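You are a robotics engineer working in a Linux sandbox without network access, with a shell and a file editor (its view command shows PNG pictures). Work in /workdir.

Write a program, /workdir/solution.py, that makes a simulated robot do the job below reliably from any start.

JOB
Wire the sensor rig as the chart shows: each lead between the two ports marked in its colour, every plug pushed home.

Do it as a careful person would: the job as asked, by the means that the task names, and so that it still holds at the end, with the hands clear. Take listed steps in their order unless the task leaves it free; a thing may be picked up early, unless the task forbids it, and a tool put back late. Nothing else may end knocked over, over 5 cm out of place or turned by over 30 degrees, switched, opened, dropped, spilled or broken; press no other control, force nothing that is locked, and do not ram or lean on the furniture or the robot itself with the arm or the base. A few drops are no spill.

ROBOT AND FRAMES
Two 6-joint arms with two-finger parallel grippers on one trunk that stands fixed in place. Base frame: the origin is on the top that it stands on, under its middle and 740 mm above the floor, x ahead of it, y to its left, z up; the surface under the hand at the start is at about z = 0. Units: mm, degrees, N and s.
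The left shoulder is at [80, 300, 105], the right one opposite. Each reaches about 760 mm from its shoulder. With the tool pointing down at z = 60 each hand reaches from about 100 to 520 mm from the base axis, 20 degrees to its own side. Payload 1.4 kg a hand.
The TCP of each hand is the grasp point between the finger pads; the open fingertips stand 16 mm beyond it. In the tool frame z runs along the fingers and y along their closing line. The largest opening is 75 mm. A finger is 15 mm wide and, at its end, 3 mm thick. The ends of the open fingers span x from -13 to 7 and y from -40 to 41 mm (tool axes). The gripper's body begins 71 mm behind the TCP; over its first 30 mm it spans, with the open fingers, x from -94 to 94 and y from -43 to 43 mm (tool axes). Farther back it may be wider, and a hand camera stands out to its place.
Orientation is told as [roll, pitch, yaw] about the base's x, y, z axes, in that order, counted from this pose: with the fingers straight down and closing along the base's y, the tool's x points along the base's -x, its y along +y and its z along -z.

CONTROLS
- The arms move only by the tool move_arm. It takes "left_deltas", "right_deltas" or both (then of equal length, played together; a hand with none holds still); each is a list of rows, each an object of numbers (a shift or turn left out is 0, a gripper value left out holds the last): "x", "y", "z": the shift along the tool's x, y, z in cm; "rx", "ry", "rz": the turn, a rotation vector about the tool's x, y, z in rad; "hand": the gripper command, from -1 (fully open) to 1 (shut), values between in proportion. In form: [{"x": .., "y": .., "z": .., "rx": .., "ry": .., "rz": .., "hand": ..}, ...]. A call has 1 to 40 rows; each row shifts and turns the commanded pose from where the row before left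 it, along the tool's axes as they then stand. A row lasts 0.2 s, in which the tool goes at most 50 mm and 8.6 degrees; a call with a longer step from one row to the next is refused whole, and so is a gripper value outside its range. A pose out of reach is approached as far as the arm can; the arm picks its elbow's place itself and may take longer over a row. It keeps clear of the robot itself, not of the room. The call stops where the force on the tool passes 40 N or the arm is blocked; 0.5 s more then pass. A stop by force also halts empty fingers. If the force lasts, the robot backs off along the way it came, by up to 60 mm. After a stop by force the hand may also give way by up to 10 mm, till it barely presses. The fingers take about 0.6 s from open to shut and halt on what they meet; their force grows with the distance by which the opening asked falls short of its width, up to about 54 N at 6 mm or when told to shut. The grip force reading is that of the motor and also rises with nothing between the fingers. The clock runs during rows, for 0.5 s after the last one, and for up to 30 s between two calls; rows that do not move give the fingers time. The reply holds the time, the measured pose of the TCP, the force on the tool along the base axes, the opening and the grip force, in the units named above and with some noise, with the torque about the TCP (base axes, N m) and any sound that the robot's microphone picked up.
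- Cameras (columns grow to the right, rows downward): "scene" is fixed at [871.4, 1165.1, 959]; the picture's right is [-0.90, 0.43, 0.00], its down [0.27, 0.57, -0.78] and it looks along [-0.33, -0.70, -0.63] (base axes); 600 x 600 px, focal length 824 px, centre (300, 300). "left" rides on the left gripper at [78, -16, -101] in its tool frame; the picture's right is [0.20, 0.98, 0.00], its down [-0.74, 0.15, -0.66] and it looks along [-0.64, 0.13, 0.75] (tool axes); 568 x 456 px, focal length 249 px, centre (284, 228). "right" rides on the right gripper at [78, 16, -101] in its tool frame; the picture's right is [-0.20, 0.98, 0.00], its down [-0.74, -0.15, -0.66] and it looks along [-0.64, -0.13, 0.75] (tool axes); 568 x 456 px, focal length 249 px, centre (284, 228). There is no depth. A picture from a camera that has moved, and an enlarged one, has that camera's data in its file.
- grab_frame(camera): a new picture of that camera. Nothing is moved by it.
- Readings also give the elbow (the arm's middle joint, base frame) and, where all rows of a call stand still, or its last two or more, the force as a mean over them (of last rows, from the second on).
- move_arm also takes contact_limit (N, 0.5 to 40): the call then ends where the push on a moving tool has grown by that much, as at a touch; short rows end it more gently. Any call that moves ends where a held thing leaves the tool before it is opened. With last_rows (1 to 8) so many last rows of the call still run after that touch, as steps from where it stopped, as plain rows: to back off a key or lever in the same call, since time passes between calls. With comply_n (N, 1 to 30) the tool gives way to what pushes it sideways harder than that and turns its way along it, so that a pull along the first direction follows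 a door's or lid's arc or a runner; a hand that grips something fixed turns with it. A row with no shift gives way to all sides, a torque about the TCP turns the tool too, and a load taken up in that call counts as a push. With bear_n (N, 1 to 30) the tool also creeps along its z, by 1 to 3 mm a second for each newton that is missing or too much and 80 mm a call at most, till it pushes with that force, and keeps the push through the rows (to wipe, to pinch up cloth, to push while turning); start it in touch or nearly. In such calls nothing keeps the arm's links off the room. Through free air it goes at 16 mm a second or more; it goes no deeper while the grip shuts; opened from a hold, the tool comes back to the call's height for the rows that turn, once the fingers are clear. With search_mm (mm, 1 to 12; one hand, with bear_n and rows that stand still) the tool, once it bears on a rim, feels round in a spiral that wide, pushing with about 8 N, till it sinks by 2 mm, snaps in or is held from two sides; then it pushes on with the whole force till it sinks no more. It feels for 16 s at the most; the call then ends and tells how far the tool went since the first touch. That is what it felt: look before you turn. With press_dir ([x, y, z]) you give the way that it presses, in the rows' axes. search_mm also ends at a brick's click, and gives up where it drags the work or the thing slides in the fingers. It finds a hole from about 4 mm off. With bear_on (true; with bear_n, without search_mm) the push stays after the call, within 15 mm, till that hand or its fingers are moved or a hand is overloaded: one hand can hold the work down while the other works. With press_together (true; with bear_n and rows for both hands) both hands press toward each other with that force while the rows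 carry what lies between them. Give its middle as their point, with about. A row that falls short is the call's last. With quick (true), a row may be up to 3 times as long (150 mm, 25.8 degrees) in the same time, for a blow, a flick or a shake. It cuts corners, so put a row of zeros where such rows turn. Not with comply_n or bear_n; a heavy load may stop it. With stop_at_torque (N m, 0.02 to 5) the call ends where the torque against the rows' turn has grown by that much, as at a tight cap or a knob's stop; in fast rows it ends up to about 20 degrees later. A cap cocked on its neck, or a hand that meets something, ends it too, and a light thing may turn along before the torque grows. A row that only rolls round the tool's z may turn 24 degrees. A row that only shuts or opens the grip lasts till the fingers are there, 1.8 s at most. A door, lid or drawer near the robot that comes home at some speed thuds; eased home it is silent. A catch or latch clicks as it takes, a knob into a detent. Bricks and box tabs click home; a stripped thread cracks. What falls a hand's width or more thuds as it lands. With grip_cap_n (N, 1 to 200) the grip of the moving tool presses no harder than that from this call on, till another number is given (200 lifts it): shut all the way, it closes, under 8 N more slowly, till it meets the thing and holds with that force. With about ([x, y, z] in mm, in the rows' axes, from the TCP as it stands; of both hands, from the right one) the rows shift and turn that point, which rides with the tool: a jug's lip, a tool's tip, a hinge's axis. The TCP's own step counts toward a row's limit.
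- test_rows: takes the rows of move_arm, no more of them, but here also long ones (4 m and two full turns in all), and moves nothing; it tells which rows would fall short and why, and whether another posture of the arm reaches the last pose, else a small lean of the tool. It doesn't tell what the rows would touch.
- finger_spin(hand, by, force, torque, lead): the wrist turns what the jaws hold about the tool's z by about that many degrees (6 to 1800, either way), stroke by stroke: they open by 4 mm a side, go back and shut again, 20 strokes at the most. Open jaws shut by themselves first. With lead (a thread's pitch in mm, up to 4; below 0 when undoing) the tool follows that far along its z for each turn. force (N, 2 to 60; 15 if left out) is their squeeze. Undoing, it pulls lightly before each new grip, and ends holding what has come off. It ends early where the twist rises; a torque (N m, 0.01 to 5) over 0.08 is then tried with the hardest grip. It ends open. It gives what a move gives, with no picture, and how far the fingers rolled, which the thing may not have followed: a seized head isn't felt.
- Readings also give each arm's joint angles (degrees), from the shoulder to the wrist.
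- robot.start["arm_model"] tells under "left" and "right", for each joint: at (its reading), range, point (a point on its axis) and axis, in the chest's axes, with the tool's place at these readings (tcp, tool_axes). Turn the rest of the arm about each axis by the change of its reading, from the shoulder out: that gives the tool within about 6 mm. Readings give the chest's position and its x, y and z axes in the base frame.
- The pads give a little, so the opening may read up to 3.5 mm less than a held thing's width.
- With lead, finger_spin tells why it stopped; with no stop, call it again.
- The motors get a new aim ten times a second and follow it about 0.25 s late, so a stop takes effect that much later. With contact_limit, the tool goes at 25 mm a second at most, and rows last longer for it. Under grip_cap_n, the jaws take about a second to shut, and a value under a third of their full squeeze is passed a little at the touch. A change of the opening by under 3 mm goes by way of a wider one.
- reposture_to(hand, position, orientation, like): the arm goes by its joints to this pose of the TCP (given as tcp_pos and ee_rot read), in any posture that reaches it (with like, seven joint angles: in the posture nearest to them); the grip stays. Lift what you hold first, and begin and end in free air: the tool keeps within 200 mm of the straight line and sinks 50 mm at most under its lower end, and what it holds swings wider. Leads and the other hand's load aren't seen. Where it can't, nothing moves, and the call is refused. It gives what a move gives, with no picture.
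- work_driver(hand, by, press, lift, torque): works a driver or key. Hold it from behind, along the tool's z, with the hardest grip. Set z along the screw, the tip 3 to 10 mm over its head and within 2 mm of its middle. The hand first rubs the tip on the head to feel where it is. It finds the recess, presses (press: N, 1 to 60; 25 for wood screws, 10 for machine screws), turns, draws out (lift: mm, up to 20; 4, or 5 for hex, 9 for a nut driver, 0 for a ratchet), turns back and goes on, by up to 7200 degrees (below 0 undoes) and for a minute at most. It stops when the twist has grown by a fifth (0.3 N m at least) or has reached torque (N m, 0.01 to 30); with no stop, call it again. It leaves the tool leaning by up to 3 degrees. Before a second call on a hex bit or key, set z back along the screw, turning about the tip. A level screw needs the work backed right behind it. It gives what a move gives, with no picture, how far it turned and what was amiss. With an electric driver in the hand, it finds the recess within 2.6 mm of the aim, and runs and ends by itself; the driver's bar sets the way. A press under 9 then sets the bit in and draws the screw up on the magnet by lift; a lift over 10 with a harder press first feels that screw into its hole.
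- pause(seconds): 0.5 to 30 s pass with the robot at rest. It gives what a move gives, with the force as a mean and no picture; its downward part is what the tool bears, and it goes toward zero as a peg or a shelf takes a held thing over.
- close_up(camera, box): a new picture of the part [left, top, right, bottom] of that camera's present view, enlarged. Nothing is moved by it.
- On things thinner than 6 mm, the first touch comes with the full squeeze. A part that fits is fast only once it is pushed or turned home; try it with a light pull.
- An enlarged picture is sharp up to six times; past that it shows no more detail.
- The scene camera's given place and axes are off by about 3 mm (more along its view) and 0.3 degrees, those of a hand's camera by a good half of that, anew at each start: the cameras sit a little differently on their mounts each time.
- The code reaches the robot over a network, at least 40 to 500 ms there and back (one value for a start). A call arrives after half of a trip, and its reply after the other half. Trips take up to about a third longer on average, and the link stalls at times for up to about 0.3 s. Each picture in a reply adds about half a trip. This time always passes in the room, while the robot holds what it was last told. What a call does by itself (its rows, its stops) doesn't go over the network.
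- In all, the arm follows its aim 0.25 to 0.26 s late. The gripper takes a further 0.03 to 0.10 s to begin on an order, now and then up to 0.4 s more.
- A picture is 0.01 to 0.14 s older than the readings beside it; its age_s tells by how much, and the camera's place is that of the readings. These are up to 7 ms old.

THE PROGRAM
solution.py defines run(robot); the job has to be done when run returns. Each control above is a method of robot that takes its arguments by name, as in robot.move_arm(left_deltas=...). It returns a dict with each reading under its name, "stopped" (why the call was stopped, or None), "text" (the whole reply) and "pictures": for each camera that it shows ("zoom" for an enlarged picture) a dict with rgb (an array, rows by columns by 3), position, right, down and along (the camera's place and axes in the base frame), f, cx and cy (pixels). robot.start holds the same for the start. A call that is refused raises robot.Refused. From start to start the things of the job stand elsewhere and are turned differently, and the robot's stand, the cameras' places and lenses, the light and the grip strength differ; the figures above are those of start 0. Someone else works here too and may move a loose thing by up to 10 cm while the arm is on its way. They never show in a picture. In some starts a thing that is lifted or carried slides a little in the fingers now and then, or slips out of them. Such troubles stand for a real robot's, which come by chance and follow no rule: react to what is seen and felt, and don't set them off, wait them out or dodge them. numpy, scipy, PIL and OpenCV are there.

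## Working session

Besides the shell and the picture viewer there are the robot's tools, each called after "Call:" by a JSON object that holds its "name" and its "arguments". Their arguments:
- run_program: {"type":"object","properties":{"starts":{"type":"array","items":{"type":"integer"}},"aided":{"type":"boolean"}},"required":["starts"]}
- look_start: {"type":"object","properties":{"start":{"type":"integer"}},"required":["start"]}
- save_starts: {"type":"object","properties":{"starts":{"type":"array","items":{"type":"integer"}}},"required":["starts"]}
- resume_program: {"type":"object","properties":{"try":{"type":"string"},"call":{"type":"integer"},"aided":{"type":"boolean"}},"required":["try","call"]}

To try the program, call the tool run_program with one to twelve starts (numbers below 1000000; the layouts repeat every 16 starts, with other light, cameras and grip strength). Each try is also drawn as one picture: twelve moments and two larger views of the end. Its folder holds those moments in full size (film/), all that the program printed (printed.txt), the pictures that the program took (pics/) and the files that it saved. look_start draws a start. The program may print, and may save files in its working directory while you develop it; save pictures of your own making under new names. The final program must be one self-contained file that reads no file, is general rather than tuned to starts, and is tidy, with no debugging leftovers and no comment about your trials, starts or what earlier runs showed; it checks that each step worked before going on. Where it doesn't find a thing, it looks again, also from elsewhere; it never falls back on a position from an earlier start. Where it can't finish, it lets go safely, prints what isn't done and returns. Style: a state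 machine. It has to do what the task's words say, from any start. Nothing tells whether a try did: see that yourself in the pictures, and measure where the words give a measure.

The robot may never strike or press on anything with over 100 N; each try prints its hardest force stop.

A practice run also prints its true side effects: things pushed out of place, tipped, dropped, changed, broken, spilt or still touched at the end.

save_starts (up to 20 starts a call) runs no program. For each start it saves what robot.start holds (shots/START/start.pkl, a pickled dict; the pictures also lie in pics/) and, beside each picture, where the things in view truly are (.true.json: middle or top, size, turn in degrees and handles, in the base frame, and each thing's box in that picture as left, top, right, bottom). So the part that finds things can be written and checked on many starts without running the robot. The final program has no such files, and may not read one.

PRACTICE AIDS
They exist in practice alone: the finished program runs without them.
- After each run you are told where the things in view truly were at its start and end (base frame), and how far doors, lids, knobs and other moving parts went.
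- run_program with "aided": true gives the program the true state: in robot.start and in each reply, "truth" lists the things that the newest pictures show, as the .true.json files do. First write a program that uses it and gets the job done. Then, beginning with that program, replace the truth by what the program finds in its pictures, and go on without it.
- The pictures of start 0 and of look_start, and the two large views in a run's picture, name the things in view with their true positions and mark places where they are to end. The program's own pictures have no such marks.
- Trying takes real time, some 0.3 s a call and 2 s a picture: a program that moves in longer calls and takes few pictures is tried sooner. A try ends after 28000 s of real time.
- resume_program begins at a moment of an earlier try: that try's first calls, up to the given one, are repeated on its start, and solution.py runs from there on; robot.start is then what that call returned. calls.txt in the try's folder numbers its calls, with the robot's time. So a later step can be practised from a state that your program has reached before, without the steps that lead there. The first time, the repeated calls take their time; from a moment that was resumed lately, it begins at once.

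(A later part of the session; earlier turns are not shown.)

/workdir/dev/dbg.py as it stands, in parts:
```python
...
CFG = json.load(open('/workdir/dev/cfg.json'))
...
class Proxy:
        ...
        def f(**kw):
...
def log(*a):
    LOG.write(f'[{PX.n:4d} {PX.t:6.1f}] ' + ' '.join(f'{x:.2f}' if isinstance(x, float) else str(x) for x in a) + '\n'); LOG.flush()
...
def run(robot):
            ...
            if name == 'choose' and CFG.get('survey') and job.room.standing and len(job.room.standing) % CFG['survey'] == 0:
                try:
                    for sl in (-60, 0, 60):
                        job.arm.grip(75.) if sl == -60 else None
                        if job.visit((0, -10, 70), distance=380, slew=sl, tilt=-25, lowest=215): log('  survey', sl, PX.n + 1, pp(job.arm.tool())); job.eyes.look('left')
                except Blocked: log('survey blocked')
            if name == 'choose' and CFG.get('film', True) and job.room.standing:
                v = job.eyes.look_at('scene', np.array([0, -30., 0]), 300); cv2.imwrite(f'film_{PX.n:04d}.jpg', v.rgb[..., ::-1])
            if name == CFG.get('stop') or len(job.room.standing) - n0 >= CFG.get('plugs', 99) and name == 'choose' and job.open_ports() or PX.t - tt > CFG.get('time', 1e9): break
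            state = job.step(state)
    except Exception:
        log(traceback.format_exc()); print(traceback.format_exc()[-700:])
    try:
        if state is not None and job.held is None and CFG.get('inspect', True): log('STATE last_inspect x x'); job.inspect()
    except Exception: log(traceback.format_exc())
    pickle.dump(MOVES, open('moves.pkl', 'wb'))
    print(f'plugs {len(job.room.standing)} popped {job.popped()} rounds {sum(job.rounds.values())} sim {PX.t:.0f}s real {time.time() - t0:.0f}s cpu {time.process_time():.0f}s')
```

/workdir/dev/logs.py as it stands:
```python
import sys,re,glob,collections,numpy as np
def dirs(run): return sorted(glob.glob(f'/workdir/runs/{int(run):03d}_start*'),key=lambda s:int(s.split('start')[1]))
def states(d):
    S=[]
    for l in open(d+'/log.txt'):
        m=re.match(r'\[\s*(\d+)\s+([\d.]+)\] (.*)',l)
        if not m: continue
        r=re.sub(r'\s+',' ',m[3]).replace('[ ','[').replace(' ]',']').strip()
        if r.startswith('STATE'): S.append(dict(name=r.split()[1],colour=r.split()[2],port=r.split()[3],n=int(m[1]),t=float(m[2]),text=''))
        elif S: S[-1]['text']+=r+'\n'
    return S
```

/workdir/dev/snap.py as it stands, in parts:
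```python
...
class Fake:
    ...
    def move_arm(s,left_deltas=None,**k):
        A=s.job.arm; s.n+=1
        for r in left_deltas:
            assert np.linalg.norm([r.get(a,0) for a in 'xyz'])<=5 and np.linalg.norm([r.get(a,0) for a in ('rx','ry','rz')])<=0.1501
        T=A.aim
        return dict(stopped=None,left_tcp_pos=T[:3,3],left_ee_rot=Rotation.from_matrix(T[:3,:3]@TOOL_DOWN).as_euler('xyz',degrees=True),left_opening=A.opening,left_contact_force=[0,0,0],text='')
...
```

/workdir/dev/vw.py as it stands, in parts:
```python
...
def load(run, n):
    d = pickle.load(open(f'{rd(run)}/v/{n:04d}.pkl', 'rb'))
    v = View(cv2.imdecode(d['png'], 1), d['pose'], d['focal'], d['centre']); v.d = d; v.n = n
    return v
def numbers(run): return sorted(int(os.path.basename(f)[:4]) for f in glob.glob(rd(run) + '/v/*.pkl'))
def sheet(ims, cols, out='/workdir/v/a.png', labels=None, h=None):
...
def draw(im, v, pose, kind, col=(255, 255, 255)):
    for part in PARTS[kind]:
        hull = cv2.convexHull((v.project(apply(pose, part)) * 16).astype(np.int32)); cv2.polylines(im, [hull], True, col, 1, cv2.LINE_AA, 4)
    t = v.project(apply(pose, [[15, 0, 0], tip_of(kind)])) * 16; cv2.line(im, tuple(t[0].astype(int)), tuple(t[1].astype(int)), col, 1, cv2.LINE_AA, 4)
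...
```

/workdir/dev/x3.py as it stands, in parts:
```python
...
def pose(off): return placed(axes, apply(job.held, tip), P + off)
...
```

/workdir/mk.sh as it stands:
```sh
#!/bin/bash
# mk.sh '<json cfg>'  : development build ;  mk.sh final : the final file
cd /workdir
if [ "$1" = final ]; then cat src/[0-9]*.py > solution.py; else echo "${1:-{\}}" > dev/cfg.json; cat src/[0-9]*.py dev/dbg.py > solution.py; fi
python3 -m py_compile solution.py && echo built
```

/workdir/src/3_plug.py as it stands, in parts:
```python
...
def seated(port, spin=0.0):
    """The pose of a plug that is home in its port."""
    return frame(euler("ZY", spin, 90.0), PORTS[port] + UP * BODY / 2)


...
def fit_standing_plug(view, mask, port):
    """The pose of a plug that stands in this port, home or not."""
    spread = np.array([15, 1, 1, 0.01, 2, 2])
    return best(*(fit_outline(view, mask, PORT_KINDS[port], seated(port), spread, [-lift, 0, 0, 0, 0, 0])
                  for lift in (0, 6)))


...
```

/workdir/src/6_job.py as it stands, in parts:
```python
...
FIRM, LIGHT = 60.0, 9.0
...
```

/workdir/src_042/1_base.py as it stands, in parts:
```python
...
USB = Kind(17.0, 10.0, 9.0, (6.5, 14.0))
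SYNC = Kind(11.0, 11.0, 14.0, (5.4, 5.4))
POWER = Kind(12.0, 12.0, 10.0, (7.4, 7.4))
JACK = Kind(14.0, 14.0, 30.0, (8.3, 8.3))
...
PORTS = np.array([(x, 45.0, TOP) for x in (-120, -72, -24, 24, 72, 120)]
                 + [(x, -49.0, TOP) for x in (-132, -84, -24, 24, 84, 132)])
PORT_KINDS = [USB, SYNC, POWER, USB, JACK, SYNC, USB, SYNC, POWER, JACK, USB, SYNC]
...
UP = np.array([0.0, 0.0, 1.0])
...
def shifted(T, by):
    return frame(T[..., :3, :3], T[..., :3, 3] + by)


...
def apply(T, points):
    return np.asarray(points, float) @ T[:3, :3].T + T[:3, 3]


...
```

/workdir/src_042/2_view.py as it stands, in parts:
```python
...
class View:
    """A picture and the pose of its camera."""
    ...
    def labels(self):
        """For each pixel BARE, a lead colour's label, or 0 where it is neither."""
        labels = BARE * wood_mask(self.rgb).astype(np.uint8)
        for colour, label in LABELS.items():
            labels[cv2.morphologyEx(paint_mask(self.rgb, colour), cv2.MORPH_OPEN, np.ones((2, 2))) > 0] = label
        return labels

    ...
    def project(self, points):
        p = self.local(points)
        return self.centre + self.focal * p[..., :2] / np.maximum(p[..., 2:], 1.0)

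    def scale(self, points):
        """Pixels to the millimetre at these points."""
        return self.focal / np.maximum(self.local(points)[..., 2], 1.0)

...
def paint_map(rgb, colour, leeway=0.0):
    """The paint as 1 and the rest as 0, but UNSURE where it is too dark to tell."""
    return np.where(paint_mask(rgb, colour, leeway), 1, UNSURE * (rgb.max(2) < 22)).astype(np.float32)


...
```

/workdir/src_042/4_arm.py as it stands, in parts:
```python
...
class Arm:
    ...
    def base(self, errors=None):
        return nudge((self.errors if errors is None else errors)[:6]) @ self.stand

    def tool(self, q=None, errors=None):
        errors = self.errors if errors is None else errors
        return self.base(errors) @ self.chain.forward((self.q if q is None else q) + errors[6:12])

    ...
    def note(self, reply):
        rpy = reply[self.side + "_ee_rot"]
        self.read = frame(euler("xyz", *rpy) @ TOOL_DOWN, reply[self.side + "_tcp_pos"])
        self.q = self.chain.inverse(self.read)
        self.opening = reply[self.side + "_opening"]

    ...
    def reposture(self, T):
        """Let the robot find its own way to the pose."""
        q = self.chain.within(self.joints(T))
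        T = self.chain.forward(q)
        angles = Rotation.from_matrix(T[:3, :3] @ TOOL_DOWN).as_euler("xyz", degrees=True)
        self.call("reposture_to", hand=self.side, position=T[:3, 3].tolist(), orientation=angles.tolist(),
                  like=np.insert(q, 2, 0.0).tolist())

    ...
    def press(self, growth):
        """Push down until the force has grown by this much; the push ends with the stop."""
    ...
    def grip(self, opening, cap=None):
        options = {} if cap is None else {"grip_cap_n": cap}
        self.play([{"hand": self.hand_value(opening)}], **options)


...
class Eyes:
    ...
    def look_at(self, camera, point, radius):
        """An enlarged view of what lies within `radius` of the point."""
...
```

View /workdir/v/a.png

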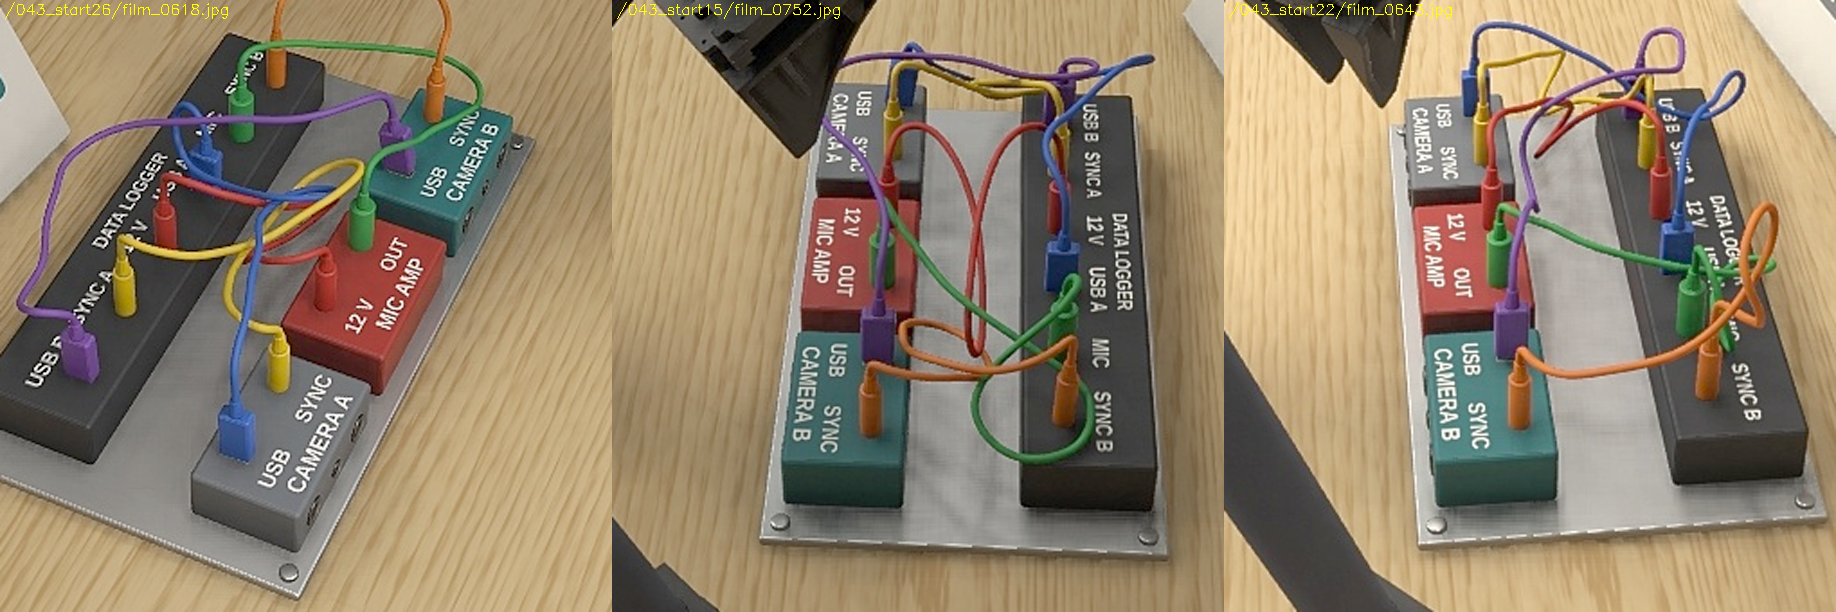

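```bash
cd /workdir/dev && cat > rise.py <<'E'
"""events where a seated plug rose or tilted"""
from vw import *
from logs import *
HOME={USB:55.9,SYNC:53.2,POWER:55.4,JACK:45.2}
def scan(dd):
    key=dd; S=states(dd); last={}; out=[]; lastn={}
    for n in numbers(dd):
        d=pickle.load(open(f'{dd}/v/{n:04d}.pkl','rb')); t=d['truth']
        if not t: continue
        t=t['things'] if isinstance(t,dict) else t
        for p in list(last):
            if p not in d['standing']: del last[p]
        for x in t:
            if x['name'].endswith(' plug') and 'centre' in x:
                c=apply(d['base'],x['centre']); p=int(np.argmin(np.linalg.norm((PORTS-c)[:,:2],axis=1)))
                if d['standing'].get(p)==x['name'].split()[0] and np.linalg.norm((PORTS[p]-c)[:2])<25 and x['centre'][2]>40:
                    dz=x['centre'][2]-HOME[PORT_KINDS[p]]; bad=dz>1.3 or x['tilt']>6
                    if bad!=last.get(p,False):
                        st=[f"{s['name']}" for s in S if lastn.get(p,n-30)-12<=s['n']<=n][-4:]
                        out.append(f"   {lastn.get(p)}..{n} port {p} {'UP  ' if bad else 'down'} dz {dz:.0f} tilt {x['tilt']} while {d['colour']}{d['port']} {st}")
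                    last[p]=bad; lastn[p]=n
    return dd[-11:]+' end bad: '+str([p for p in last if last[p]])+'\n'+'\n'.join(out)
from multiprocessing import Pool
for r in Pool(2).map(scan,[d for run in sys.argv[1:] for d in dirs(run)]): print(r.strip())
E
python3 rise.py 43 40
```

```text
043_start13 end bad: []
043_start14 end bad: [2]
   162..164 port 2 UP   dz 2 tilt 5 while red8 []
043_start15 end bad: [6, 10]
   536..551 port 3 UP   dz 2 tilt 18 while purple10 ['search', 'pick', 'turn', 'line_up']
   551..553 port 6 UP   dz 1 tilt 12 while purple10 ['line_up', 'touch']
   711..713 port 10 UP   dz 2 tilt 5 while purple0 ['line_up', 'touch']
043_start17 end bad: [3]
   758..775 port 3 UP   dz 1 tilt 8 while purple10 ['search', 'pick', 'turn', 'line_up']
043_start20 end bad: []
   410..428 port 8 UP   dz 1 tilt 7 while blue6 ['search', 'pick', 'turn', 'line_up']
   428..430 port 2 UP   dz 2 tilt 3 while blue6 ['line_up', 'touch']
043_start21 end bad: []
043_start22 end bad: [10]
   610..612 port 10 UP   dz 2 tilt 5 while purple0 ['line_up', 'touch']
043_start24 end bad: []
043_start25 end bad: []
043_start26 end bad: [10]
   566..583 port 10 UP   dz 3 tilt 5 while purple0 ['lay_down', 'pick', 'turn', 'line_up']
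043_start27 end bad: []
043_start28 end bad: []
/040_start0 end bad: []
/040_start1 end bad: []
/040_start2 end bad: []
/040_start3 end bad: []
/040_start4 end bad: [2]
   205..224 port 8 UP   dz 1 tilt 7 while yellow7 ['search', 'pick', 'turn', 'line_up']
   224..226 port 2 UP   dz 2 tilt 3 while yellow7 ['line_up', 'touch']
/040_start5 end bad: []
/040_start6 end bad: []
/040_start7 end bad: []
/040_start8 end bad: []
/040_start9 end bad: []
```

```bash
cd /workdir/dev && python3 - <<'E'
s=open('dbg.py').read()
s=s.replace("""            if name == CFG.get('stop')""","""            if name == CFG.get('exp_at'):
                exec(open('/workdir/dev/' + CFG['exp_file']).read(), dict(G, job=job, arm=job.arm, robot=PX, PX=PX)); state = None; break
            if name == CFG.get('stop')""")
open('dbg.py','w').write(s)
E
cat > x5.py <<'E'
def true():
    job.eyes.look_at('left', PORTS[job.port] + 15 * UP, 40)
    t = PX.truth['things'] if isinstance(PX.truth, dict) else PX.truth
    return [(x['centre'][2], x['tilt']) for x in t if x['name'] == job.colour + ' plug' and 'centre' in x and np.linalg.norm(apply(arm.base(), x['centre']) - PORTS[job.port]) < 50]
def step(v):
    d = arm.tool()[:3, :3].T @ np.array(v, float) / 10
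    r = robot.move_arm(left_deltas=[dict(zip('xyz', d.tolist())), {'x': 0.}, {'x': 0.}]); arm.note(r); return r
def tell(what, r=None):
    t = true(); log('EXP', what, 'moved', arm.tool()[:3, 3] - p0, r and r['left_contact_force'], r and r.get('heard'), 'o', arm.opening, t); return t
p0 = arm.tool()[:3, 3]; z0 = tell('seated')[0][0]
for rounds, level in enumerate(CFG['levels']):
    popped = False
    for i in range(26):
        r = step(CFG['dir']); t = tell(f'pull {i}', r)
        popped = 'pop' in str(r.get('heard'))
        if popped or t and (t[0][0] >= z0 + level or t[0][1] > 3 * level + 3): break
    if popped: break
    arm.grip(arm.opening + 14); tell('opened'); arm.reposture(shifted(arm.tool(), p0 - arm.tool()[:3, 3] + 1 * UP)); robot.pause(seconds=3); tell('waited')
    arm.grip(0., FIRM); tell('gripped'); arm.press(8.); tell('pressed 8'); arm.press(20.); tell('pressed 20'); arm.reposture(arm.tool()); tell('relaxed')
E
cd .. && ./mk.sh '{"exp_at":"release","exp_file":"x5.py","only":["blue"],"dir":[0,0,2],"levels":[1,2,3,9],"by":{"16":{"only":["red"]},"32":{"dir":[0,3,1.5]},"48":{"dir":[3,0,1.5]}}}'
```

```text
built
```

Call:
{"name": "run_program", "arguments": {"starts": [0,16,32,48], "aided": true}}

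```text
start 0: the program ran to its end; ended at 240 s after 169 calls; force stops 0; side effects: blue lead b is still touched; picture: runs/044_start0/film.png
truly, at the start (base frame, mm): blue lead middle [433.0, 585.0, 3.0]; blue plug middle [380.0, 481.0, 5.0], turned -18.0 degrees; blue plug middle [418.0, 469.0, 5.0], turned -18.0 degrees; yellow lead middle [617.0, 454.0, 3.0]; yellow plug middle [531.0, 371.0, 6.0], turned -37.0 degrees; yellow plug middle [563.0, 347.0, 6.0], turned -37.0 degrees; red lead middle [678.0, 392.0, 3.0]; red plug middle [584.0, 321.0, 6.0], turned -43.0 degrees; red plug middle [613.0, 294.0, 6.0], turned -43.0 degrees; green lead middle [10.0, 70.0, 3.0]; green plug middle [90.0, 171.0, 7.0], turned -47.0 degrees; green plug middle [117.0, 141.0, 7.0], turned -47.0 degrees; purple lead middle [98.0, -18.0, 3.0]; purple plug middle [206.0, 29.0, 5.0], turned -76.0 degrees; purple plug middle [215.0, -10.0, 5.0], turned -76.0 degrees; orange lead middle [145.0, -150.0, 3.0]
truly, at the end (base frame, mm): blue lead middle [488.0, 382.0, 54.0]; blue plug middle [379.0, 459.0, 5.0], turned -116.0 degrees; blue plug middle [430.0, 321.0, 70.0], turned -46.0 degrees; yellow lead middle [617.0, 454.0, 3.0]; yellow plug middle [531.0, 371.0, 6.0], turned -37.0 degrees; yellow plug middle [563.0, 347.0, 6.0], turned -37.0 degrees; red lead middle [678.0, 392.0, 3.0]; red plug middle [584.0, 321.0, 6.0], turned -43.0 degrees; red plug middle [613.0, 294.0, 6.0], turned -43.0 degrees; green lead middle [10.0, 70.0, 3.0]; green plug middle [90.0, 171.0, 7.0], turned -47.0 degrees; green plug middle [117.0, 141.0, 7.0], turned -47.0 degrees; purple lead middle [98.0, -18.0, 3.0]; purple plug middle [206.0, 29.0, 5.0], turned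 -76.0 degrees; orange plug middle [255.0, -103.0, 6.0], turned -57.0 degrees; wiring chart middle [654.0, 73.0, 133.0], turned -152.0 degrees
plugs 0 popped -1 rounds 1 sim 239s real 392s cpu 24s

start 16: the program ran to its end; ended at 203 s after 183 calls; force stops 0; side effects: red lead b is still touched; red lead is still touched; picture: runs/044_start16/film.png
truly, at the start (base frame, mm): blue lead middle [433.0, 585.0, 3.0]; blue plug middle [380.0, 481.0, 5.0], turned -18.0 degrees; blue plug middle [418.0, 469.0, 5.0], turned -18.0 degrees; yellow lead middle [617.0, 454.0, 3.0]; yellow plug middle [531.0, 371.0, 6.0], turned -37.0 degrees; yellow plug middle [563.0, 347.0, 6.0], turned -37.0 degrees; red lead middle [678.0, 392.0, 3.0]; red plug middle [584.0, 321.0, 6.0], turned -43.0 degrees; red plug middle [613.0, 294.0, 6.0], turned -43.0 degrees; green lead middle [10.0, 70.0, 3.0]; green plug middle [90.0, 171.0, 7.0], turned -47.0 degrees; green plug middle [117.0, 141.0, 7.0], turned -47.0 degrees; purple lead middle [98.0, -18.0, 3.0]; purple plug middle [206.0, 29.0, 5.0], turned -76.0 degrees; purple plug middle [215.0, -10.0, 5.0], turned -76.0 degrees; orange lead middle [145.0, -150.0, 3.0]
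truly, at the end (base frame, mm): blue lead middle [433.0, 585.0, 3.0]; blue plug middle [380.0, 481.0, 5.0], turned -18.0 degrees; blue plug middle [418.0, 469.0, 5.0], turned -18.0 degrees; yellow lead middle [615.0, 455.0, 3.0]; yellow plug middle [531.0, 371.0, 6.0], turned -37.0 degrees; yellow plug middle [558.0, 348.0, 6.0], turned -34.0 degrees; red lead middle [450.0, 270.0, 79.0]; red plug middle [564.0, 302.0, 6.0], turned -67.0 degrees; red plug middle [419.0, 180.0, 71.0], turned -56.0 degrees; green lead middle [10.0, 70.0, 3.0]; green plug middle [90.0, 171.0, 7.0], turned -47.0 degrees; green plug middle [117.0, 141.0, 7.0], turned -47.0 degrees; purple lead middle [98.0, -18.0, 3.0]; purple plug middle [206.0, 29.0, 5.0], turned -76.0 degrees; purple plug middle [215.0, -10.0, 5.0], turned -76.0 degrees; orange lead middle [145.0, -150.0, 3.0]
plugs 0 popped -1 rounds 1 sim 203s real 452s cpu 25s

start 32: the program ran to its end; ended at 204 s after 206 calls; force stops 0; side effects: blue lead b is still touched; picture: runs/044_start32/film.png
truly, at the start (base frame, mm): blue lead middle [433.0, 585.0, 3.0]; blue plug middle [380.0, 481.0, 5.0], turned -18.0 degrees; blue plug middle [418.0, 469.0, 5.0], turned -18.0 degrees; yellow lead middle [617.0, 454.0, 3.0]; yellow plug middle [531.0, 371.0, 6.0], turned -37.0 degrees; yellow plug middle [563.0, 347.0, 6.0], turned -37.0 degrees; red lead middle [678.0, 392.0, 3.0]; red plug middle [584.0, 321.0, 6.0], turned -43.0 degrees; red plug middle [613.0, 294.0, 6.0], turned -43.0 degrees; green lead middle [10.0, 70.0, 3.0]; green plug middle [90.0, 171.0, 7.0], turned -47.0 degrees; green plug middle [117.0, 141.0, 7.0], turned -47.0 degrees; purple lead middle [98.0, -18.0, 3.0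]; purple plug middle [206.0, 29.0, 5.0], turned -76.0 degrees; purple plug middle [215.0, -10.0, 5.0], turned -76.0 degrees; orange lead middle [145.0, -150.0, 3.0]
truly, at the end (base frame, mm): blue lead middle [502.0, 370.0, 49.0]; blue plug middle [381.0, 459.0, 5.0], turned -114.0 degrees; blue plug middle [460.0, 291.0, 72.0], turned -46.0 degrees; yellow lead middle [617.0, 454.0, 3.0]; yellow plug middle [531.0, 371.0, 6.0], turned -37.0 degrees; yellow plug middle [563.0, 347.0, 6.0], turned -37.0 degrees; red lead middle [678.0, 392.0, 3.0]; red plug middle [584.0, 321.0, 6.0], turned -43.0 degrees; red plug middle [613.0, 294.0, 6.0], turned -43.0 degrees; green lead middle [10.0, 70.0, 3.0]; green plug middle [90.0, 171.0, 7.0], turned -47.0 degrees; green plug middle [117.0, 141.0, 7.0], turned -47.0 degrees; purple lead middle [98.0, -18.0, 3.0]; purple plug middle [206.0, 29.0, 5.0], turned -76.0 degrees; purple plug middle [215.0, -10.0, 5.0], turned -76.0 degrees; orange lead middle [145.0, -150.0, 3.0]
plugs 0 popped -1 rounds 1 sim 204s real 420s cpu 27s

start 48: the program ran to its end; ended at 179 s after 142 calls; force stops 0; side effects: blue lead b is still touched; picture: runs/044_start48/film.png
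truly, at the start (base frame, mm): blue lead middle [433.0, 585.0, 3.0]; blue plug middle [380.0, 481.0, 5.0], turned -18.0 degrees; blue plug middle [418.0, 469.0, 5.0], turned -18.0 degrees; yellow lead middle [617.0, 454.0, 3.0]; yellow plug middle [531.0, 371.0, 6.0], turned -37.0 degrees; yellow plug middle [563.0, 347.0, 6.0], turned -37.0 degrees; red lead middle [678.0, 392.0, 3.0]; red plug middle [584.0, 321.0, 6.0], turned -43.0 degrees; red plug middle [613.0, 294.0, 6.0], turned -43.0 degrees; green lead middle [10.0, 70.0, 3.0]; green plug middle [90.0, 171.0, 7.0], turned -47.0 degrees; green plug middle [117.0, 141.0, 7.0], turned -47.0 degrees; purple lead middle [98.0, -18.0, 3.0]; purple plug middle [206.0, 29.0, 5.0], turned -76.0 degrees; purple plug middle [215.0, -10.0, 5.0], turned -76.0 degrees; orange lead middle [145.0, -150.0, 3.0]
truly, at the end (base frame, mm): blue lead middle [472.0, 359.0, 58.0]; blue plug middle [380.0, 457.0, 5.0], turned -123.0 degrees; blue plug middle [408.0, 302.0, 73.0], turned -45.0 degrees; yellow lead middle [617.0, 454.0, 3.0]; yellow plug middle [531.0, 371.0, 6.0], turned -37.0 degrees; yellow plug middle [563.0, 347.0, 6.0], turned -37.0 degrees; red lead middle [678.0, 392.0, 3.0]; red plug middle [584.0, 321.0, 6.0], turned -43.0 degrees; red plug middle [613.0, 294.0, 6.0], turned -43.0 degrees; green lead middle [10.0, 70.0, 3.0]; green plug middle [90.0, 171.0, 7.0], turned -47.0 degrees; green plug middle [117.0, 141.0, 7.0], turned -47.0 degrees; purple lead middle [98.0, -18.0, 3.0]; purple plug middle [206.0, 29.0, 5.0], turned -76.0 degrees; purple plug middle [215.0, -10.0, 5.0], turned -76.0 degrees; orange lead middle [145.0, -150.0, 3.0]
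plugs 0 popped -1 rounds 1 sim 178s real 291s cpu 21s
```

```bash
cd /workdir/runs && for s in 0 16 32 48; do echo == $s; grep "EXP\|heard" 044_start$s/log.txt | sed 's/^\[[^]]*\] *//; s/EXP //; s/moved //; s/  */ /g; s/None//g' | awk '!/pull [0-9]+ / || NR%2==0 || /pop/' | cut -c1-110; done
```

```text
== 0
heard snap
seated [-0.5 -0.5 0.2]   o 15.90 [(56.0, 1)]
pull 1 [-0.6 -0.5 0.3] [-2.3, 0.4, -2.6]  o 15.90 [(56.0, 1)]
pull 3 [-0.5 -0.6 0.5] [-3.4, 0.1, -5.1]  o 15.90 [(56.0, 1)]
pull 5 [-0.9 -0.5 1.9] [-3.8, 0.7, -6.5]  o 15.90 [(57.0, 1)]
opened [-0.5 -0.1 1.5]   o 30.10 [(57.0, 1)]
waited [-0.5 -0.1 1.5]   o 30.10 [(57.0, 1)]
gripped [-0.4 0.4 1.4]   o 16.00 [(57.0, 1)]
pressed 8 [-0.5 -0.2 0.2]   o 16.00 [(56.0, 1)]
pressed 20 [ 0.9 -0.5 0. ]   o 16.00 [(56.0, 2)]
relaxed [ 0.6 -0.8 0. ]   o 16.00 [(56.0, 2)]
pull 1 [ 0.5 -0.8 0.4] [-1.5, 0.2, -2.3]  o 16.00 [(56.0, 2)]
pull 3 [ 0.6 -0.6 0.5] [-1.5, 0.0, -5.3]  o 16.00 [(56.0, 2)]
pull 5 [ 0.2 -0.3 0.7] [-1.4, 0.5, -6.2]  o 16.00 [(56.0, 1)]
pull 7 [ 0.7 -0.3 1.6] [-0.3, 0.8, -8.2]  o 16.00 [(57.0, 1)]
opened [ 0.6 -0.6 2.4]   o 30.00 [(58.0, 1)]
waited [-0.5 -0.3 2.2]   o 30.00 [(58.0, 1)]
gripped [-0.5 -0.2 2.2]   o 16.10 [(58.0, 0)]
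pressed 8 [-0.2 0. 0.5]   o 16.10 [(56.0, 1)]
pressed 20 [ 0.4 -1. -0.1]   o 16.10 [(56.0, 3)]
relaxed [ 0.2 -1.1 -0.1]   o 16.10 [(56.0, 3)]
pull 0 [ 0.4 -0.8 0. ] [-1.9, -0.3, 0.2]  o 16.10 [(56.0, 3)]
pull 2 [ 0.3 -1.2 0.3] [-2.1, -0.3, -1.8]  o 16.10 [(56.0, 2)]
pull 4 [ 0.1 -1. 0.5] [-0.9, -0.8, -4.4]  o 16.10 [(56.0, 2)]
pull 6 [-0. -0.9 0.6] [-2.2, -0.2, -6.0]  o 16.10 [(56.0, 2)]
pull 8 [-0. -0.8 2.2] [0.5, 0.7, -7.2]  o 16.10 [(57.0, 1)]
pull 10 [ 0.1 -0.8 4.3] [0.8, 0.5, -7.3]  o 16.10 [(59.0, 1)]
opened [ 0.2 -0.8 3.6]   o 29.90 [(59.0, 1)]
waited [-0.8 0.1 2.9]   o 29.90 [(59.0, 1)]
gripped [-0.6 0. 2.4]   o 16.00 [(59.0, 1)]
pressed 8 [-0.4 -0.1 2.7]   o 16.00 [(59.0, 1)]
pressed 20 [ 0.4 -0.6 -0.8]   o 16.00 [(56.0, 3)]
relaxed [-0.1 -1.2 -1. ]   o 16.10 [(56.0, 3)]
pull 1 [ 0.2 -1. -0.8] [-0.9, 0.3, -1.5]  o 16.10 [(56.0, 3)]
pull 3 [ 0.1 -1. -0.6] [-2.6, 1.2, -4.5]  o 16.10 [(56.0, 3)]
pull 5 [ 0.1 -1. 0.8] [-2.1, 1.0, -6.8]  o 16.10 [(57.0, 3)]
pull 7 [-0.2 -0.3 1.2] [-0.5, -0.1, -5.9]  o 16.10 [(57.0, 2)]
pull 9 [-0.2 -0.8 2.3] [0.0, 0.7, -7.5]  o 16.10 [(58.0, 2)]
heard pop
pull 11 [ 0. -1.4 13.5] [0.2, -1.1, -3.0] pop o 16.10 [(69.0, 2)]
== 16
heard snap
seated [ 0.7 -0.3 -0.3]   o 10.50 [(55.0, 1)]
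pull 1 [ 0.5 -0.6 -0.2] [-1.3, 1.0, -2.0]  o 10.50 [(55.0, 1)]
pull 3 [ 0.9 -0. 0.3] [-2.8, 1.0, -2.7]  o 10.50 [(55.0, 1)]
pull 5 [0.6 0. 0.6] [0.0, -0.3, -4.7]  o 10.50 [(55.0, 1)]
pull 7 [ 0.2 -0.3 0.7] [-1.9, 1.4, -8.0]  o 10.50 [(55.0, 1)]
opened [0.6 0.5 1.1]   o 24.40 [(56.0, 1)]
waited [ 0.9 -0.1 0.6]   o 24.40 [(56.0, 1)]
gripped [ 0.9 -0.6 0.7]   o 10.30 [(56.0, 2)]
pressed 8 [ 0.5 -0.8 0.3]   o 10.20 [(56.0, 2)]
pressed 20 [ 1.3 -1.8 -0.4]   o 10.20 [(56.0, 2)]
relaxed [ 2.1 -1.3 0.1]   o 10.20 [(56.0, 2)]
pull 0 [ 2.2 -1.3 0.1] [0.3, -0.2, 0.9]  o 10.20 [(56.0, 2)]
pull 2 [ 2. -1.4 0.1] [-1.4, 0.9, -3.0]  o 10.20 [(56.0, 2)]
pull 4 [ 1.9 -1.6 -0. ] [-3.1, 1.6, -4.8]  o 10.20 [(56.0, 2)]
pull 6 [ 2. -0.8 0.6] [-0.7, -0.1, -5.3]  o 10.20 [(56.0, 2)]
pull 8 [ 1.5 -1.2 2.5] [-0.6, 1.1, -6.8]  o 10.20 [(58.0, 1)]
opened [ 1.6 -0.8 2.1]   o 24.40 [(58.0, 1)]
waited [ 1.6 -0.6 2.1]   o 24.40 [(58.0, 1)]
gripped [ 1.6 -0.7 1.9]   o 10.40 [(58.0, 2)]
pressed 8 [ 1.7 -0.6 1.2]   o 10.40 [(57.0, 2)]
pressed 20 [ 1.7 -2.2 -0.9]   o 10.40 [(56.0, 3)]
relaxed [ 2.1 -2. -0.8]   o 10.40 [(56.0, 3)]
pull 1 [ 2.1 -2.2 -0.6] [-0.6, 0.9, -1.9]  o 10.40 [(56.0, 3)]
pull 3 [ 1.9 -1.7 -0.5] [-0.7, 1.6, -3.1]  o 10.40 [(56.0, 3)]
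pull 5 [ 1.8 -2. -0.2] [-1.0, -0.2, -4.6]  o 10.40 [(56.0, 3)]
pull 7 [ 1.8 -2.2 1.4] [-1.2, 1.0, -6.8]  o 10.40 [(57.0, 3)]
pull 9 [ 1.2 -1.7 2.5] [-0.3, 0.2, -7.2]  o 10.40 [(58.0, 2)]
opened [ 1.6 -1.5 1.7]   o 24.60 [(58.0, 2)]
waited [ 1.6 -1.3 1.7]   o 24.60 [(58.0, 2)]
gripped [ 1.6 -1.5 1.7]   o 10.20 [(58.0, 2)]
pressed 8 [ 1.5 -1.7 1.5]   o 10.20 [(58.0, 3)]
pressed 20 [ 2.5 -2.2 -1. ]   o 10.20 [(56.0, 4)]
relaxed [ 2.8 -2.1 -0.8]   o 10.20 [(56.0, 4)]
pull 1 [ 2.5 -2.2 -0.7] [0.2, 0.2, -0.7]  o 10.20 [(56.0, 4)]
pull 3 [ 2.2 -2.2 -0.4] [-0.4, 0.8, -4.2]  o 10.20 [(56.0, 3)]
pull 5 [ 2.1 -2.3 -0.4] [-0.7, 0.6, -6.3]  o 10.20 [(56.0, 3)]
pull 7 [ 2.1 -2.6 0.4] [-1.0, -0.2, -7.1]  o 10.20 [(56.0, 3)]
pull 9 [ 1.9 -2.4 1.8] [-1.2, 0.8, -7.1]  o 10.20 [(58.0, 3)]
heard pop
pull 11 [ 3.2 -3.5 14.7] [2.3, -0.4, -1.3] pop o 10.20 [(71.0, 3)]
== 32
heard snap
seated [-0.8 1. -0.1]   o 15.90 [(56.0, 2)]
pull 1 [-0.4 2.9 -0.1] [-1.9, 1.0, -0.8]  o 15.90 [(56.0, 2)]
pull 3 [0.2 4. 0.4] [-1.6, 2.3, -1.7]  o 15.90 [(56.0, 2)]
pull 5 [0. 5. 0.3] [-2.6, 3.0, -3.9]  o 15.90 [(56.0, 2)]
pull 7 [0.1 6.3 0.6] [-1.7, 3.3, -4.5]  o 15.80 [(56.0, 3)]
pull 9 [0.3 7.5 0.8] [-3.1, 4.3, -4.9]  o 15.80 [(56.0, 5)]
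pull 11 [0.2 8.6 1. ] [-3.1, 4.7, -6.3]  o 15.80 [(56.0, 6)]
opened [ 2.3 17.8 9.8]   o 30.30 [(57.0, 10)]
waited [-0.8 -0. -0.1]   o 30.10 [(57.0, 7)]
gripped [-0.8 2.8 0.4]   o 16.30 [(57.0, 3)]
pressed 8 [-0.6 2.6 -0.4]   o 16.30 [(56.0, 3)]
pressed 20 [ 0.6 2.2 -1.1]   o 16.20 [(56.0, 1)]
relaxed [ 0.5 2.2 -1. ]   o 16.20 [(56.0, 1)]
pull 0 [ 1.2 3.1 -1.2] [-2.4, 0.6, 0.1]  o 16.20 [(56.0, 2)]
pull 2 [ 1.6 4.7 -0.6] [-2.2, 2.6, -0.9]  o 16.20 [(56.0, 2)]
pull 4 [ 1.2 5.7 -0.3] [-2.3, 2.3, -1.5]  o 16.20 [(56.0, 4)]
pull 6 [ 1.7 7.4 -0. ] [-3.8, 3.4, -2.8]  o 16.20 [(56.0, 5)]
pull 8 [1.6 8.4 0.2] [-3.3, 2.9, -3.8]  o 16.20 [(56.0, 6)]
pull 10 [1.7 9.9 0.5] [-3.1, 5.3, -5.5]  o 16.20 [(57.0, 8)]
pull 12 [ 1.7 10.6 0.8] [-3.8, 6.0, -7.0]  o 16.20 [(57.0, 9)]
opened [ 1.9 20.9 10.7]   o 30.40 [(57.0, 14)]
waited [-3.8 4.3 9. ]   o 30.10 [(57.0, 10)]
gripped [-4.7 6.8 11.3]   o 10.00 [(57.0, 6)]
pressed 8 [-4.1 7.2 12.6]   o 5.50 [(57.0, 8)]
pressed 20 [-3.2 5. 11.9]   o 5.40 [(56.0, 5)]
relaxed [-3. 5. 12.]   o 5.40 [(56.0, 5)]
pull 0 [-2.2 6.6 12.1] [-2.0, 0.7, -1.3]  o 5.40 [(56.0, 6)]
pull 2 [-2.1 8. 12.1] [-1.7, 2.8, -3.2]  o 5.40 [(56.0, 7)]
pull 4 [-2.1 9.3 12.6] [-3.3, 2.6, -4.0]  o 5.40 [(57.0, 8)]
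pull 6 [-2.2 10.7 12.9] [-2.7, 2.4, -4.0]  o 5.40 [(57.0, 9)]
pull 8 [-1.8 12.1 12.8] [-3.0, 2.4, -5.6]  o 5.40 [(57.0, 10)]
pull 10 [-1.6 13.3 13.1] [-3.3, 3.5, -6.3]  o 5.40 [(57.0, 11)]
pull 12 [-1. 14.9 13.3] [-4.1, 4.5, -8.5]  o 5.40 [(57.0, 12)]
opened [ 0.6 29.2 23.3]   o 19.50 [(57.0, 17)]
waited [-1.8 3.6 1.3]   o 19.30 [(58.0, 5)]
gripped [-1.7 5. 1.3]   o 16.20 [(58.0, 6)]
pressed 8 [-1.3 6.2 0.8]   o 16.10 [(58.0, 7)]
pressed 20 [ 0.2 5.6 -1.1]   o 16.10 [(56.0, 7)]
relaxed [-0.2 5.4 -1. ]   o 16.10 [(56.0, 7)]
pull 0 [ 0.7 7. -1. ] [-2.3, 0.6, -1.0]  o 16.10 [(56.0, 7)]
pull 2 [ 0.9 8.3 -0.6] [-2.0, 2.4, -0.3]  o 16.10 [(56.0, 8)]
pull 4 [ 0.5 9.3 -0.6] [-2.8, 2.9, -1.3]  o 16.10 [(57.0, 9)]
pull 6 [ 0.6 10.3 -0.1] [-2.3, 4.4, -4.0]  o 16.10 [(57.0, 11)]
pull 8 [ 0.7 11.5 0.2] [-3.1, 4.4, -5.2]  o 16.10 [(57.0, 12)]
pull 10 [ 0.5 12.9 0.3] [-3.8, 4.2, -5.1]  o 16.10 [(57.0, 13)]
pull 12 [ 0.7 13.9 0.8] [-1.7, 5.8, -4.2]  o 16.10 [(58.0, 15)]
heard pop
pull 14 [ 1.6 46.7 15.2] [3.7, -0.2, 0.1] pop o 16.10 []
== 48
heard snap
seated [ 0.9 0.4 -0.4]   o 15.90 [(56.0, 4)]
pull 1 [ 2.2 1.7 -0.2] [2.4, 1.2, 0.8]  o 15.90 [(56.0, 4)]
pull 3 [ 3.1 2.2 -0.4] [4.0, 2.3, -2.8]  o 15.90 [(56.0, 5)]
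pull 5 [ 4.4 2.4 -0.4] [5.5, 3.4, -4.0]  o 15.90 [(56.0, 6)]
pull 7 [ 5.6 2.1 -0.3] [5.6, 3.4, -6.5]  o 15.90 [(56.0, 6)]
opened [25. -1.7 3.3]   o 29.90 [(56.0, 3)]
waited [ 1.7 -0.2 1.5]   o 29.90 [(56.0, 3)]
gripped [1.7 0.2 1.5]   o 16.00 [(56.0, 3)]
pressed 8 [1.7 0.7 1.3]   o 16.00 [(56.0, 3)]
pressed 20 [2.3 0.2 0.9]   o 15.90 [(56.0, 5)]
relaxed [3.1 0.7 1.1]   o 15.90 [(56.0, 5)]
pull 0 [3.8 1.3 0.8] [2.4, 0.3, 0.4]  o 15.90 [(56.0, 5)]
pull 2 [4.7 1.4 0.7] [3.4, 1.3, -1.6]  o 15.90 [(56.0, 5)]
pull 4 [5.5 2. 1.1] [6.2, 2.7, -4.7]  o 15.90 [(56.0, 6)]
pull 6 [6.9 2.1 0.9] [5.6, 3.1, -6.8]  o 15.90 [(56.0, 7)]
pull 8 [8.5 1.7 1.3] [7.1, 4.0, -7.5]  o 15.90 [(57.0, 8)]
opened [29.5 0.1 16.6]   o 30.00 [(58.0, 3)]
waited [1. 0.2 0.1]   o 30.00 [(58.0, 3)]
gripped [1.2 0.4 0.1]   o 16.20 [(58.0, 3)]
pressed 8 [ 1.4 0.5 -0.6]   o 16.20 [(57.0, 3)]
pressed 20 [ 2.3 0.3 -2.5]   o 16.20 [(56.0, 5)]
relaxed [ 2.9 0.7 -2.1]   o 16.20 [(56.0, 5)]
pull 0 [ 3.4 0.8 -2.1] [2.1, 0.6, -0.5]  o 16.20 [(56.0, 5)]
pull 2 [ 4.3 1.3 -2. ] [4.6, 1.4, -2.4]  o 16.20 [(56.0, 6)]
pull 4 [ 5.3 1.8 -2.1] [4.6, 3.1, -5.1]  o 16.20 [(56.0, 7)]
pull 6 [ 6.3 2. -2.1] [7.1, 3.9, -6.1]  o 16.20 [(56.0, 8)]
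pull 8 [ 7.9 1.7 -1.6] [6.7, 3.8, -7.2]  o 16.10 [(57.0, 9)]
heard pop
pull 10 [31.9 -1.1 14.5] [0.4, 0.1, 0.7] pop o 16.10 [(73.0, 6)]
```

```bash
cd /workdir/dev && cat > sb.py <<'E'
"""benchmark of the standing fit: sb.py build RUNS | sb.py"""
from vw import *
from logs import *
HOME={USB:55.9,SYNC:53.2,POWER:55.4,JACK:45.2}
cv2.setNumThreads(1)
if sys.argv[1:2]==['build']:
    L=[]
    for run in sys.argv[2:]:
        for dd in dirs(run):
            key=f"{run}_{dd.split('start')[1]}"; last={}
            want={int(m[1]):int(m[2]) for m in re.finditer(r'stands v(\d+) port (\d+)',open(dd+'/log.txt').read())}
            for n in numbers(dd):
                d=pickle.load(open(f'{dd}/v/{n:04d}.pkl','rb')); t=d['truth']
                if not t: continue
                for x in (t['things'] if isinstance(t,dict) else t):
                    if x['name'].endswith(' plug') and 'centre' in x:
                        c=apply(d['base'],x['centre']); p=int(np.argmin(np.linalg.norm((PORTS-c)[:,:2],axis=1)))
                        if d['standing'].get(p)==x['name'].split()[0] and np.linalg.norm((PORTS[p]-c)[:2])<25 and x['centre'][2]>40: last[p]=(x['centre'][2]-HOME[PORT_KINDS[p]],x['tilt'],n)
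                if n in want and want[n] in last and want[n] in d['standing']: L.append(dict(key=key,n=n,port=want[n],colour=d['standing'][want[n]],cam=d['cam'],dz=last[want[n]][0],tilt=last[want[n]][1],age=n-last[want[n]][2]))
    pickle.dump(L,open('sb.pkl','wb')); print(len(L)); sys.exit()
L=pickle.load(open('sb.pkl','rb'))
def one(e):
    v=load(e['key'],e['n']); f=fit_standing_plug(v,paint_map(v.rgb,e['colour']),e['port'])
    return dict(e,q=f.quality,pose=f.pose,lift=f.pose[2,3]-seated(e['port'])[2,3],lean=np.degrees(np.arccos(-f.pose[2,0])))
if __name__=='__main__':
    from multiprocessing import Pool
    R=Pool(2).map(one,L); pickle.dump(R,open('sb_r.pkl','wb'))
    for cam in ('scene','left'):
        for p in range(12):
            r=[x for x in R if x['cam']==cam and x['port']==p]
            print(cam,p,r and r[0]['colour'],' '.join(f"{x['lift']-x['dz']:.1f}"+('*' if x['dz']>1.3 else '')+f"({x['q']*10:.0f})" for x in r))
E
python3 sb.py build 43 && python3 sb.py
```

```text
306
scene 0 purple -0.5(7) -0.7(6) 1.3(5) -0.1(0) -0.8(4) -1.2(6) 1.9(3) 1.2(5) -1.1(6) 0.6(7) -0.5(6) -1.5(3)
scene 1 yellow -0.7(3) -0.2(7) 0.3(5) -0.4(4) 0.2(0) -0.6(5) 3.0(2) 0.1(9) 0.2(6) 0.3(5) -1.1(9) -0.4(9) 0.2(9) -0.4(6) -1.3(4)
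scene 2 red -0.2(4) -1.5*(3) 0.4(7) 0.3(5) 6.4(0) -3.5*(4) -0.6(5) -0.4(5) 0.3(8) -0.4(3) -0.9(5) -2.0(4) 0.3(7) -0.1(9) 1.5(4)
scene 3 blue 0.6(4) -0.7(6) -5.9*(2) -0.9(7) -1.1(0) 1.6(4) -1.1(4) -0.2(6) 1.4(7) 0.2(3) 8.5(5) 0.3(7) 0.5(7)
scene 4 green -0.5(3) -0.1(7) 0.2(4) 0.3(3) 0.2(0) 0.0(4) 0.1(4) -0.5(3) -0.2(8) -0.0(4) 0.1(4) -0.0(4) 0.0(8) 0.3(6) 0.3(4)
scene 5 orange 0.4(4) -0.5(3)
scene 6 blue 0.4(5) -0.0(9) -0.7(1) -1.7*(1) -0.1(0) 6.8(3) 6.1(2) -1.7(9) -0.3(8) 1.6(4) -1.2(5) -0.2(10) 2.1(9) -0.5(9) -1.8(4)
scene 7 yellow -0.1(6) -0.3(8) -0.0(7) 0.1(7) 0.2(0) -1.3(4) -0.7(4) -0.6(6) -0.2(5) -0.1(4) 0.2(0) -0.7(7) 0.0(9) -0.2(6) -1.3(4)
scene 8 red -0.6(0) 5.2(2) 0.3(3) 0.2(2) -0.6(0) -0.6(0) 0.4(0) 0.4(0) -0.5(5) -0.6(0) -0.6(0) -0.6(0) 0.4(0) 1.5(2) -0.6(0)
scene 9 green 0.1(4) -0.1(8) -0.2(7) -0.0(4) 0.2(0) -0.3(4) -0.3(4) -0.8(3) -0.2(7) 1.1(3) -0.8(4) -0.6(4) -0.1(9) -0.2(6) 0.3(5)
scene 10 purple 0.8(3) 0.5(6) -0.4(7) 1.5*(9) -0.1(0) 0.1(4) 3.4(4) 1.3*(7) 0.7(5) 0.5(2) -0.3*(1) 0.4(9) -0.0(4)
scene 11 orange 4.1(3) 0.2(0) -1.1(4) -0.2(9) 0.2(4) -0.1(9)
left 0 purple 0.0(5) 2.0(6) -0.7(6) -0.9(5) -2.8(4) -0.4(5) -0.4(6) 0.0(6) -1.1(5) -2.8(3) -0.6(4)
left 1 yellow -0.4(7) 1.9(8) 0.1(9) 0.0(4) 0.8(5) 0.5(5) 0.1(9) -0.1(7) 0.3(7) -0.4(6)
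left 2 red -0.2(9) 0.0*(8) -0.3(7) -1.4(9) -1.7*(8) -0.4(8) -1.1(6) -0.1(8) -1.9(8) -1.9(4) -2.4(6) 0.0(9)
left 3 blue 0.5(5) -4.4(8) -2.1*(0) -1.4(3) -0.9(6) 0.2(7) 0.4(5) -0.5(8) -0.6(3) 6.0(2) 0.7(3) -0.4(6)
left 4 green 0.0(7) 0.0(1) 0.8(5) 0.4(5) -0.1(5) 0.9(4) 0.1(7) 0.2(6) 0.4(5) -0.4(9) 0.4(7) -0.8(4) -0.5(8) 0.4(4) -0.1(7) -0.4(7) 0.0(8) 0.2(8)
left 5 orange -0.4(5) -0.5(9) 0.1(7)
left 6 blue -1.0(9) 2.0(1) 1.6(7) 3.3*(1) 0.3*(8) 0.1(9) -0.4(8) -0.6(8) 0.4(8) -1.6(8) -0.7(9)
left 7 yellow -0.1(7) -0.0(6) -0.1(6) -0.4(6) 0.7(6) -0.2(6)
left 8 red -0.4(2) -4.2(2) 0.8(3) 0.7(2) -2.6(2) -1.1(1) 0.3(2) -2.3(2) -0.1(2) -0.4(2) -2.6(3) -0.6(2) 0.3(1) 0.3(1) 0.2(2) 5.3(2) 0.8(2) 4.3(1) 0.2(2) 0.4(0) 0.3(2) -1.1(2) -0.6(2) -1.5(2) 0.5(2) -1.7(1) -0.7(2) -1.1(2) -2.6(1) 0.2(3) -0.9(2) -1.9(1) 0.1(3) 0.3(2) -1.1(2) 1.1(2) -0.3(2) -0.0(2) 0.8(1) -1.4(2) -0.4(2) -1.5(2)
left 9 green -0.1(9) 0.3(9) 0.7(9) 0.6(9) 0.5(9) -0.0(7) 1.0(7) -0.3(4) -0.7(6) 0.1(8) 0.4(8)
left 10 purple 0.4(5) -3.5(8) 1.7(5) 0.7(9) 1.4(5) -2.0(7) 0.2(9) 1.5(9) -0.1(6) 4.2*(4) 1.1*(1) 4.8*(6) 0.4(5) -2.3(8)
left 11 orange 2.2(7) 1.2(5) 0.6(8) 0.3(9) 1.3(8)
```

```bash
cd /workdir/dev && cat > sv.py <<'E'
from vw import *
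R=pickle.load(open('sb_r.pkl','rb')); sel=[x for x in R if eval(sys.argv[1])][:int(sys.argv[3]) if len(sys.argv)>3 else 24]; ims=[];labels=[]
for x in sel:
    v=load(x['key'],x['n']); c=v.project(PORTS[x['port']]+16*UP); r=30*v.scale(PORTS[x['port']])
    M=np.array([[130/r,0,100-c[0]*130/r],[0,130/r,130-c[1]*130/r]]); im=cv2.warpAffine(v.rgb,M,(200,260),flags=cv2.INTER_CUBIC); im=np.clip(255*(im/255.)**0.7,0,255).astype(np.uint8)
    if os.environ.get('DRAW'):
        v2=View(im,v.pose,v.focal*130/r,v.centre*130/r+M[:,2]); draw(im,v2,x['pose'],PORT_KINDS[x['port']])
    ims.append(im); labels.append(f"{x['key'][3:]}:{x['n']} T{x['dz']:.0f}/{x['tilt']} f{x['lift']:.1f}")
sheet(ims,int(sys.argv[2]),labels=labels)
E
python3 sv.py "x['dz']>1.05 or x['key'] in ('43_26','43_24') and x['cam']=='scene'" 9 36
```

```text
(no output)
```

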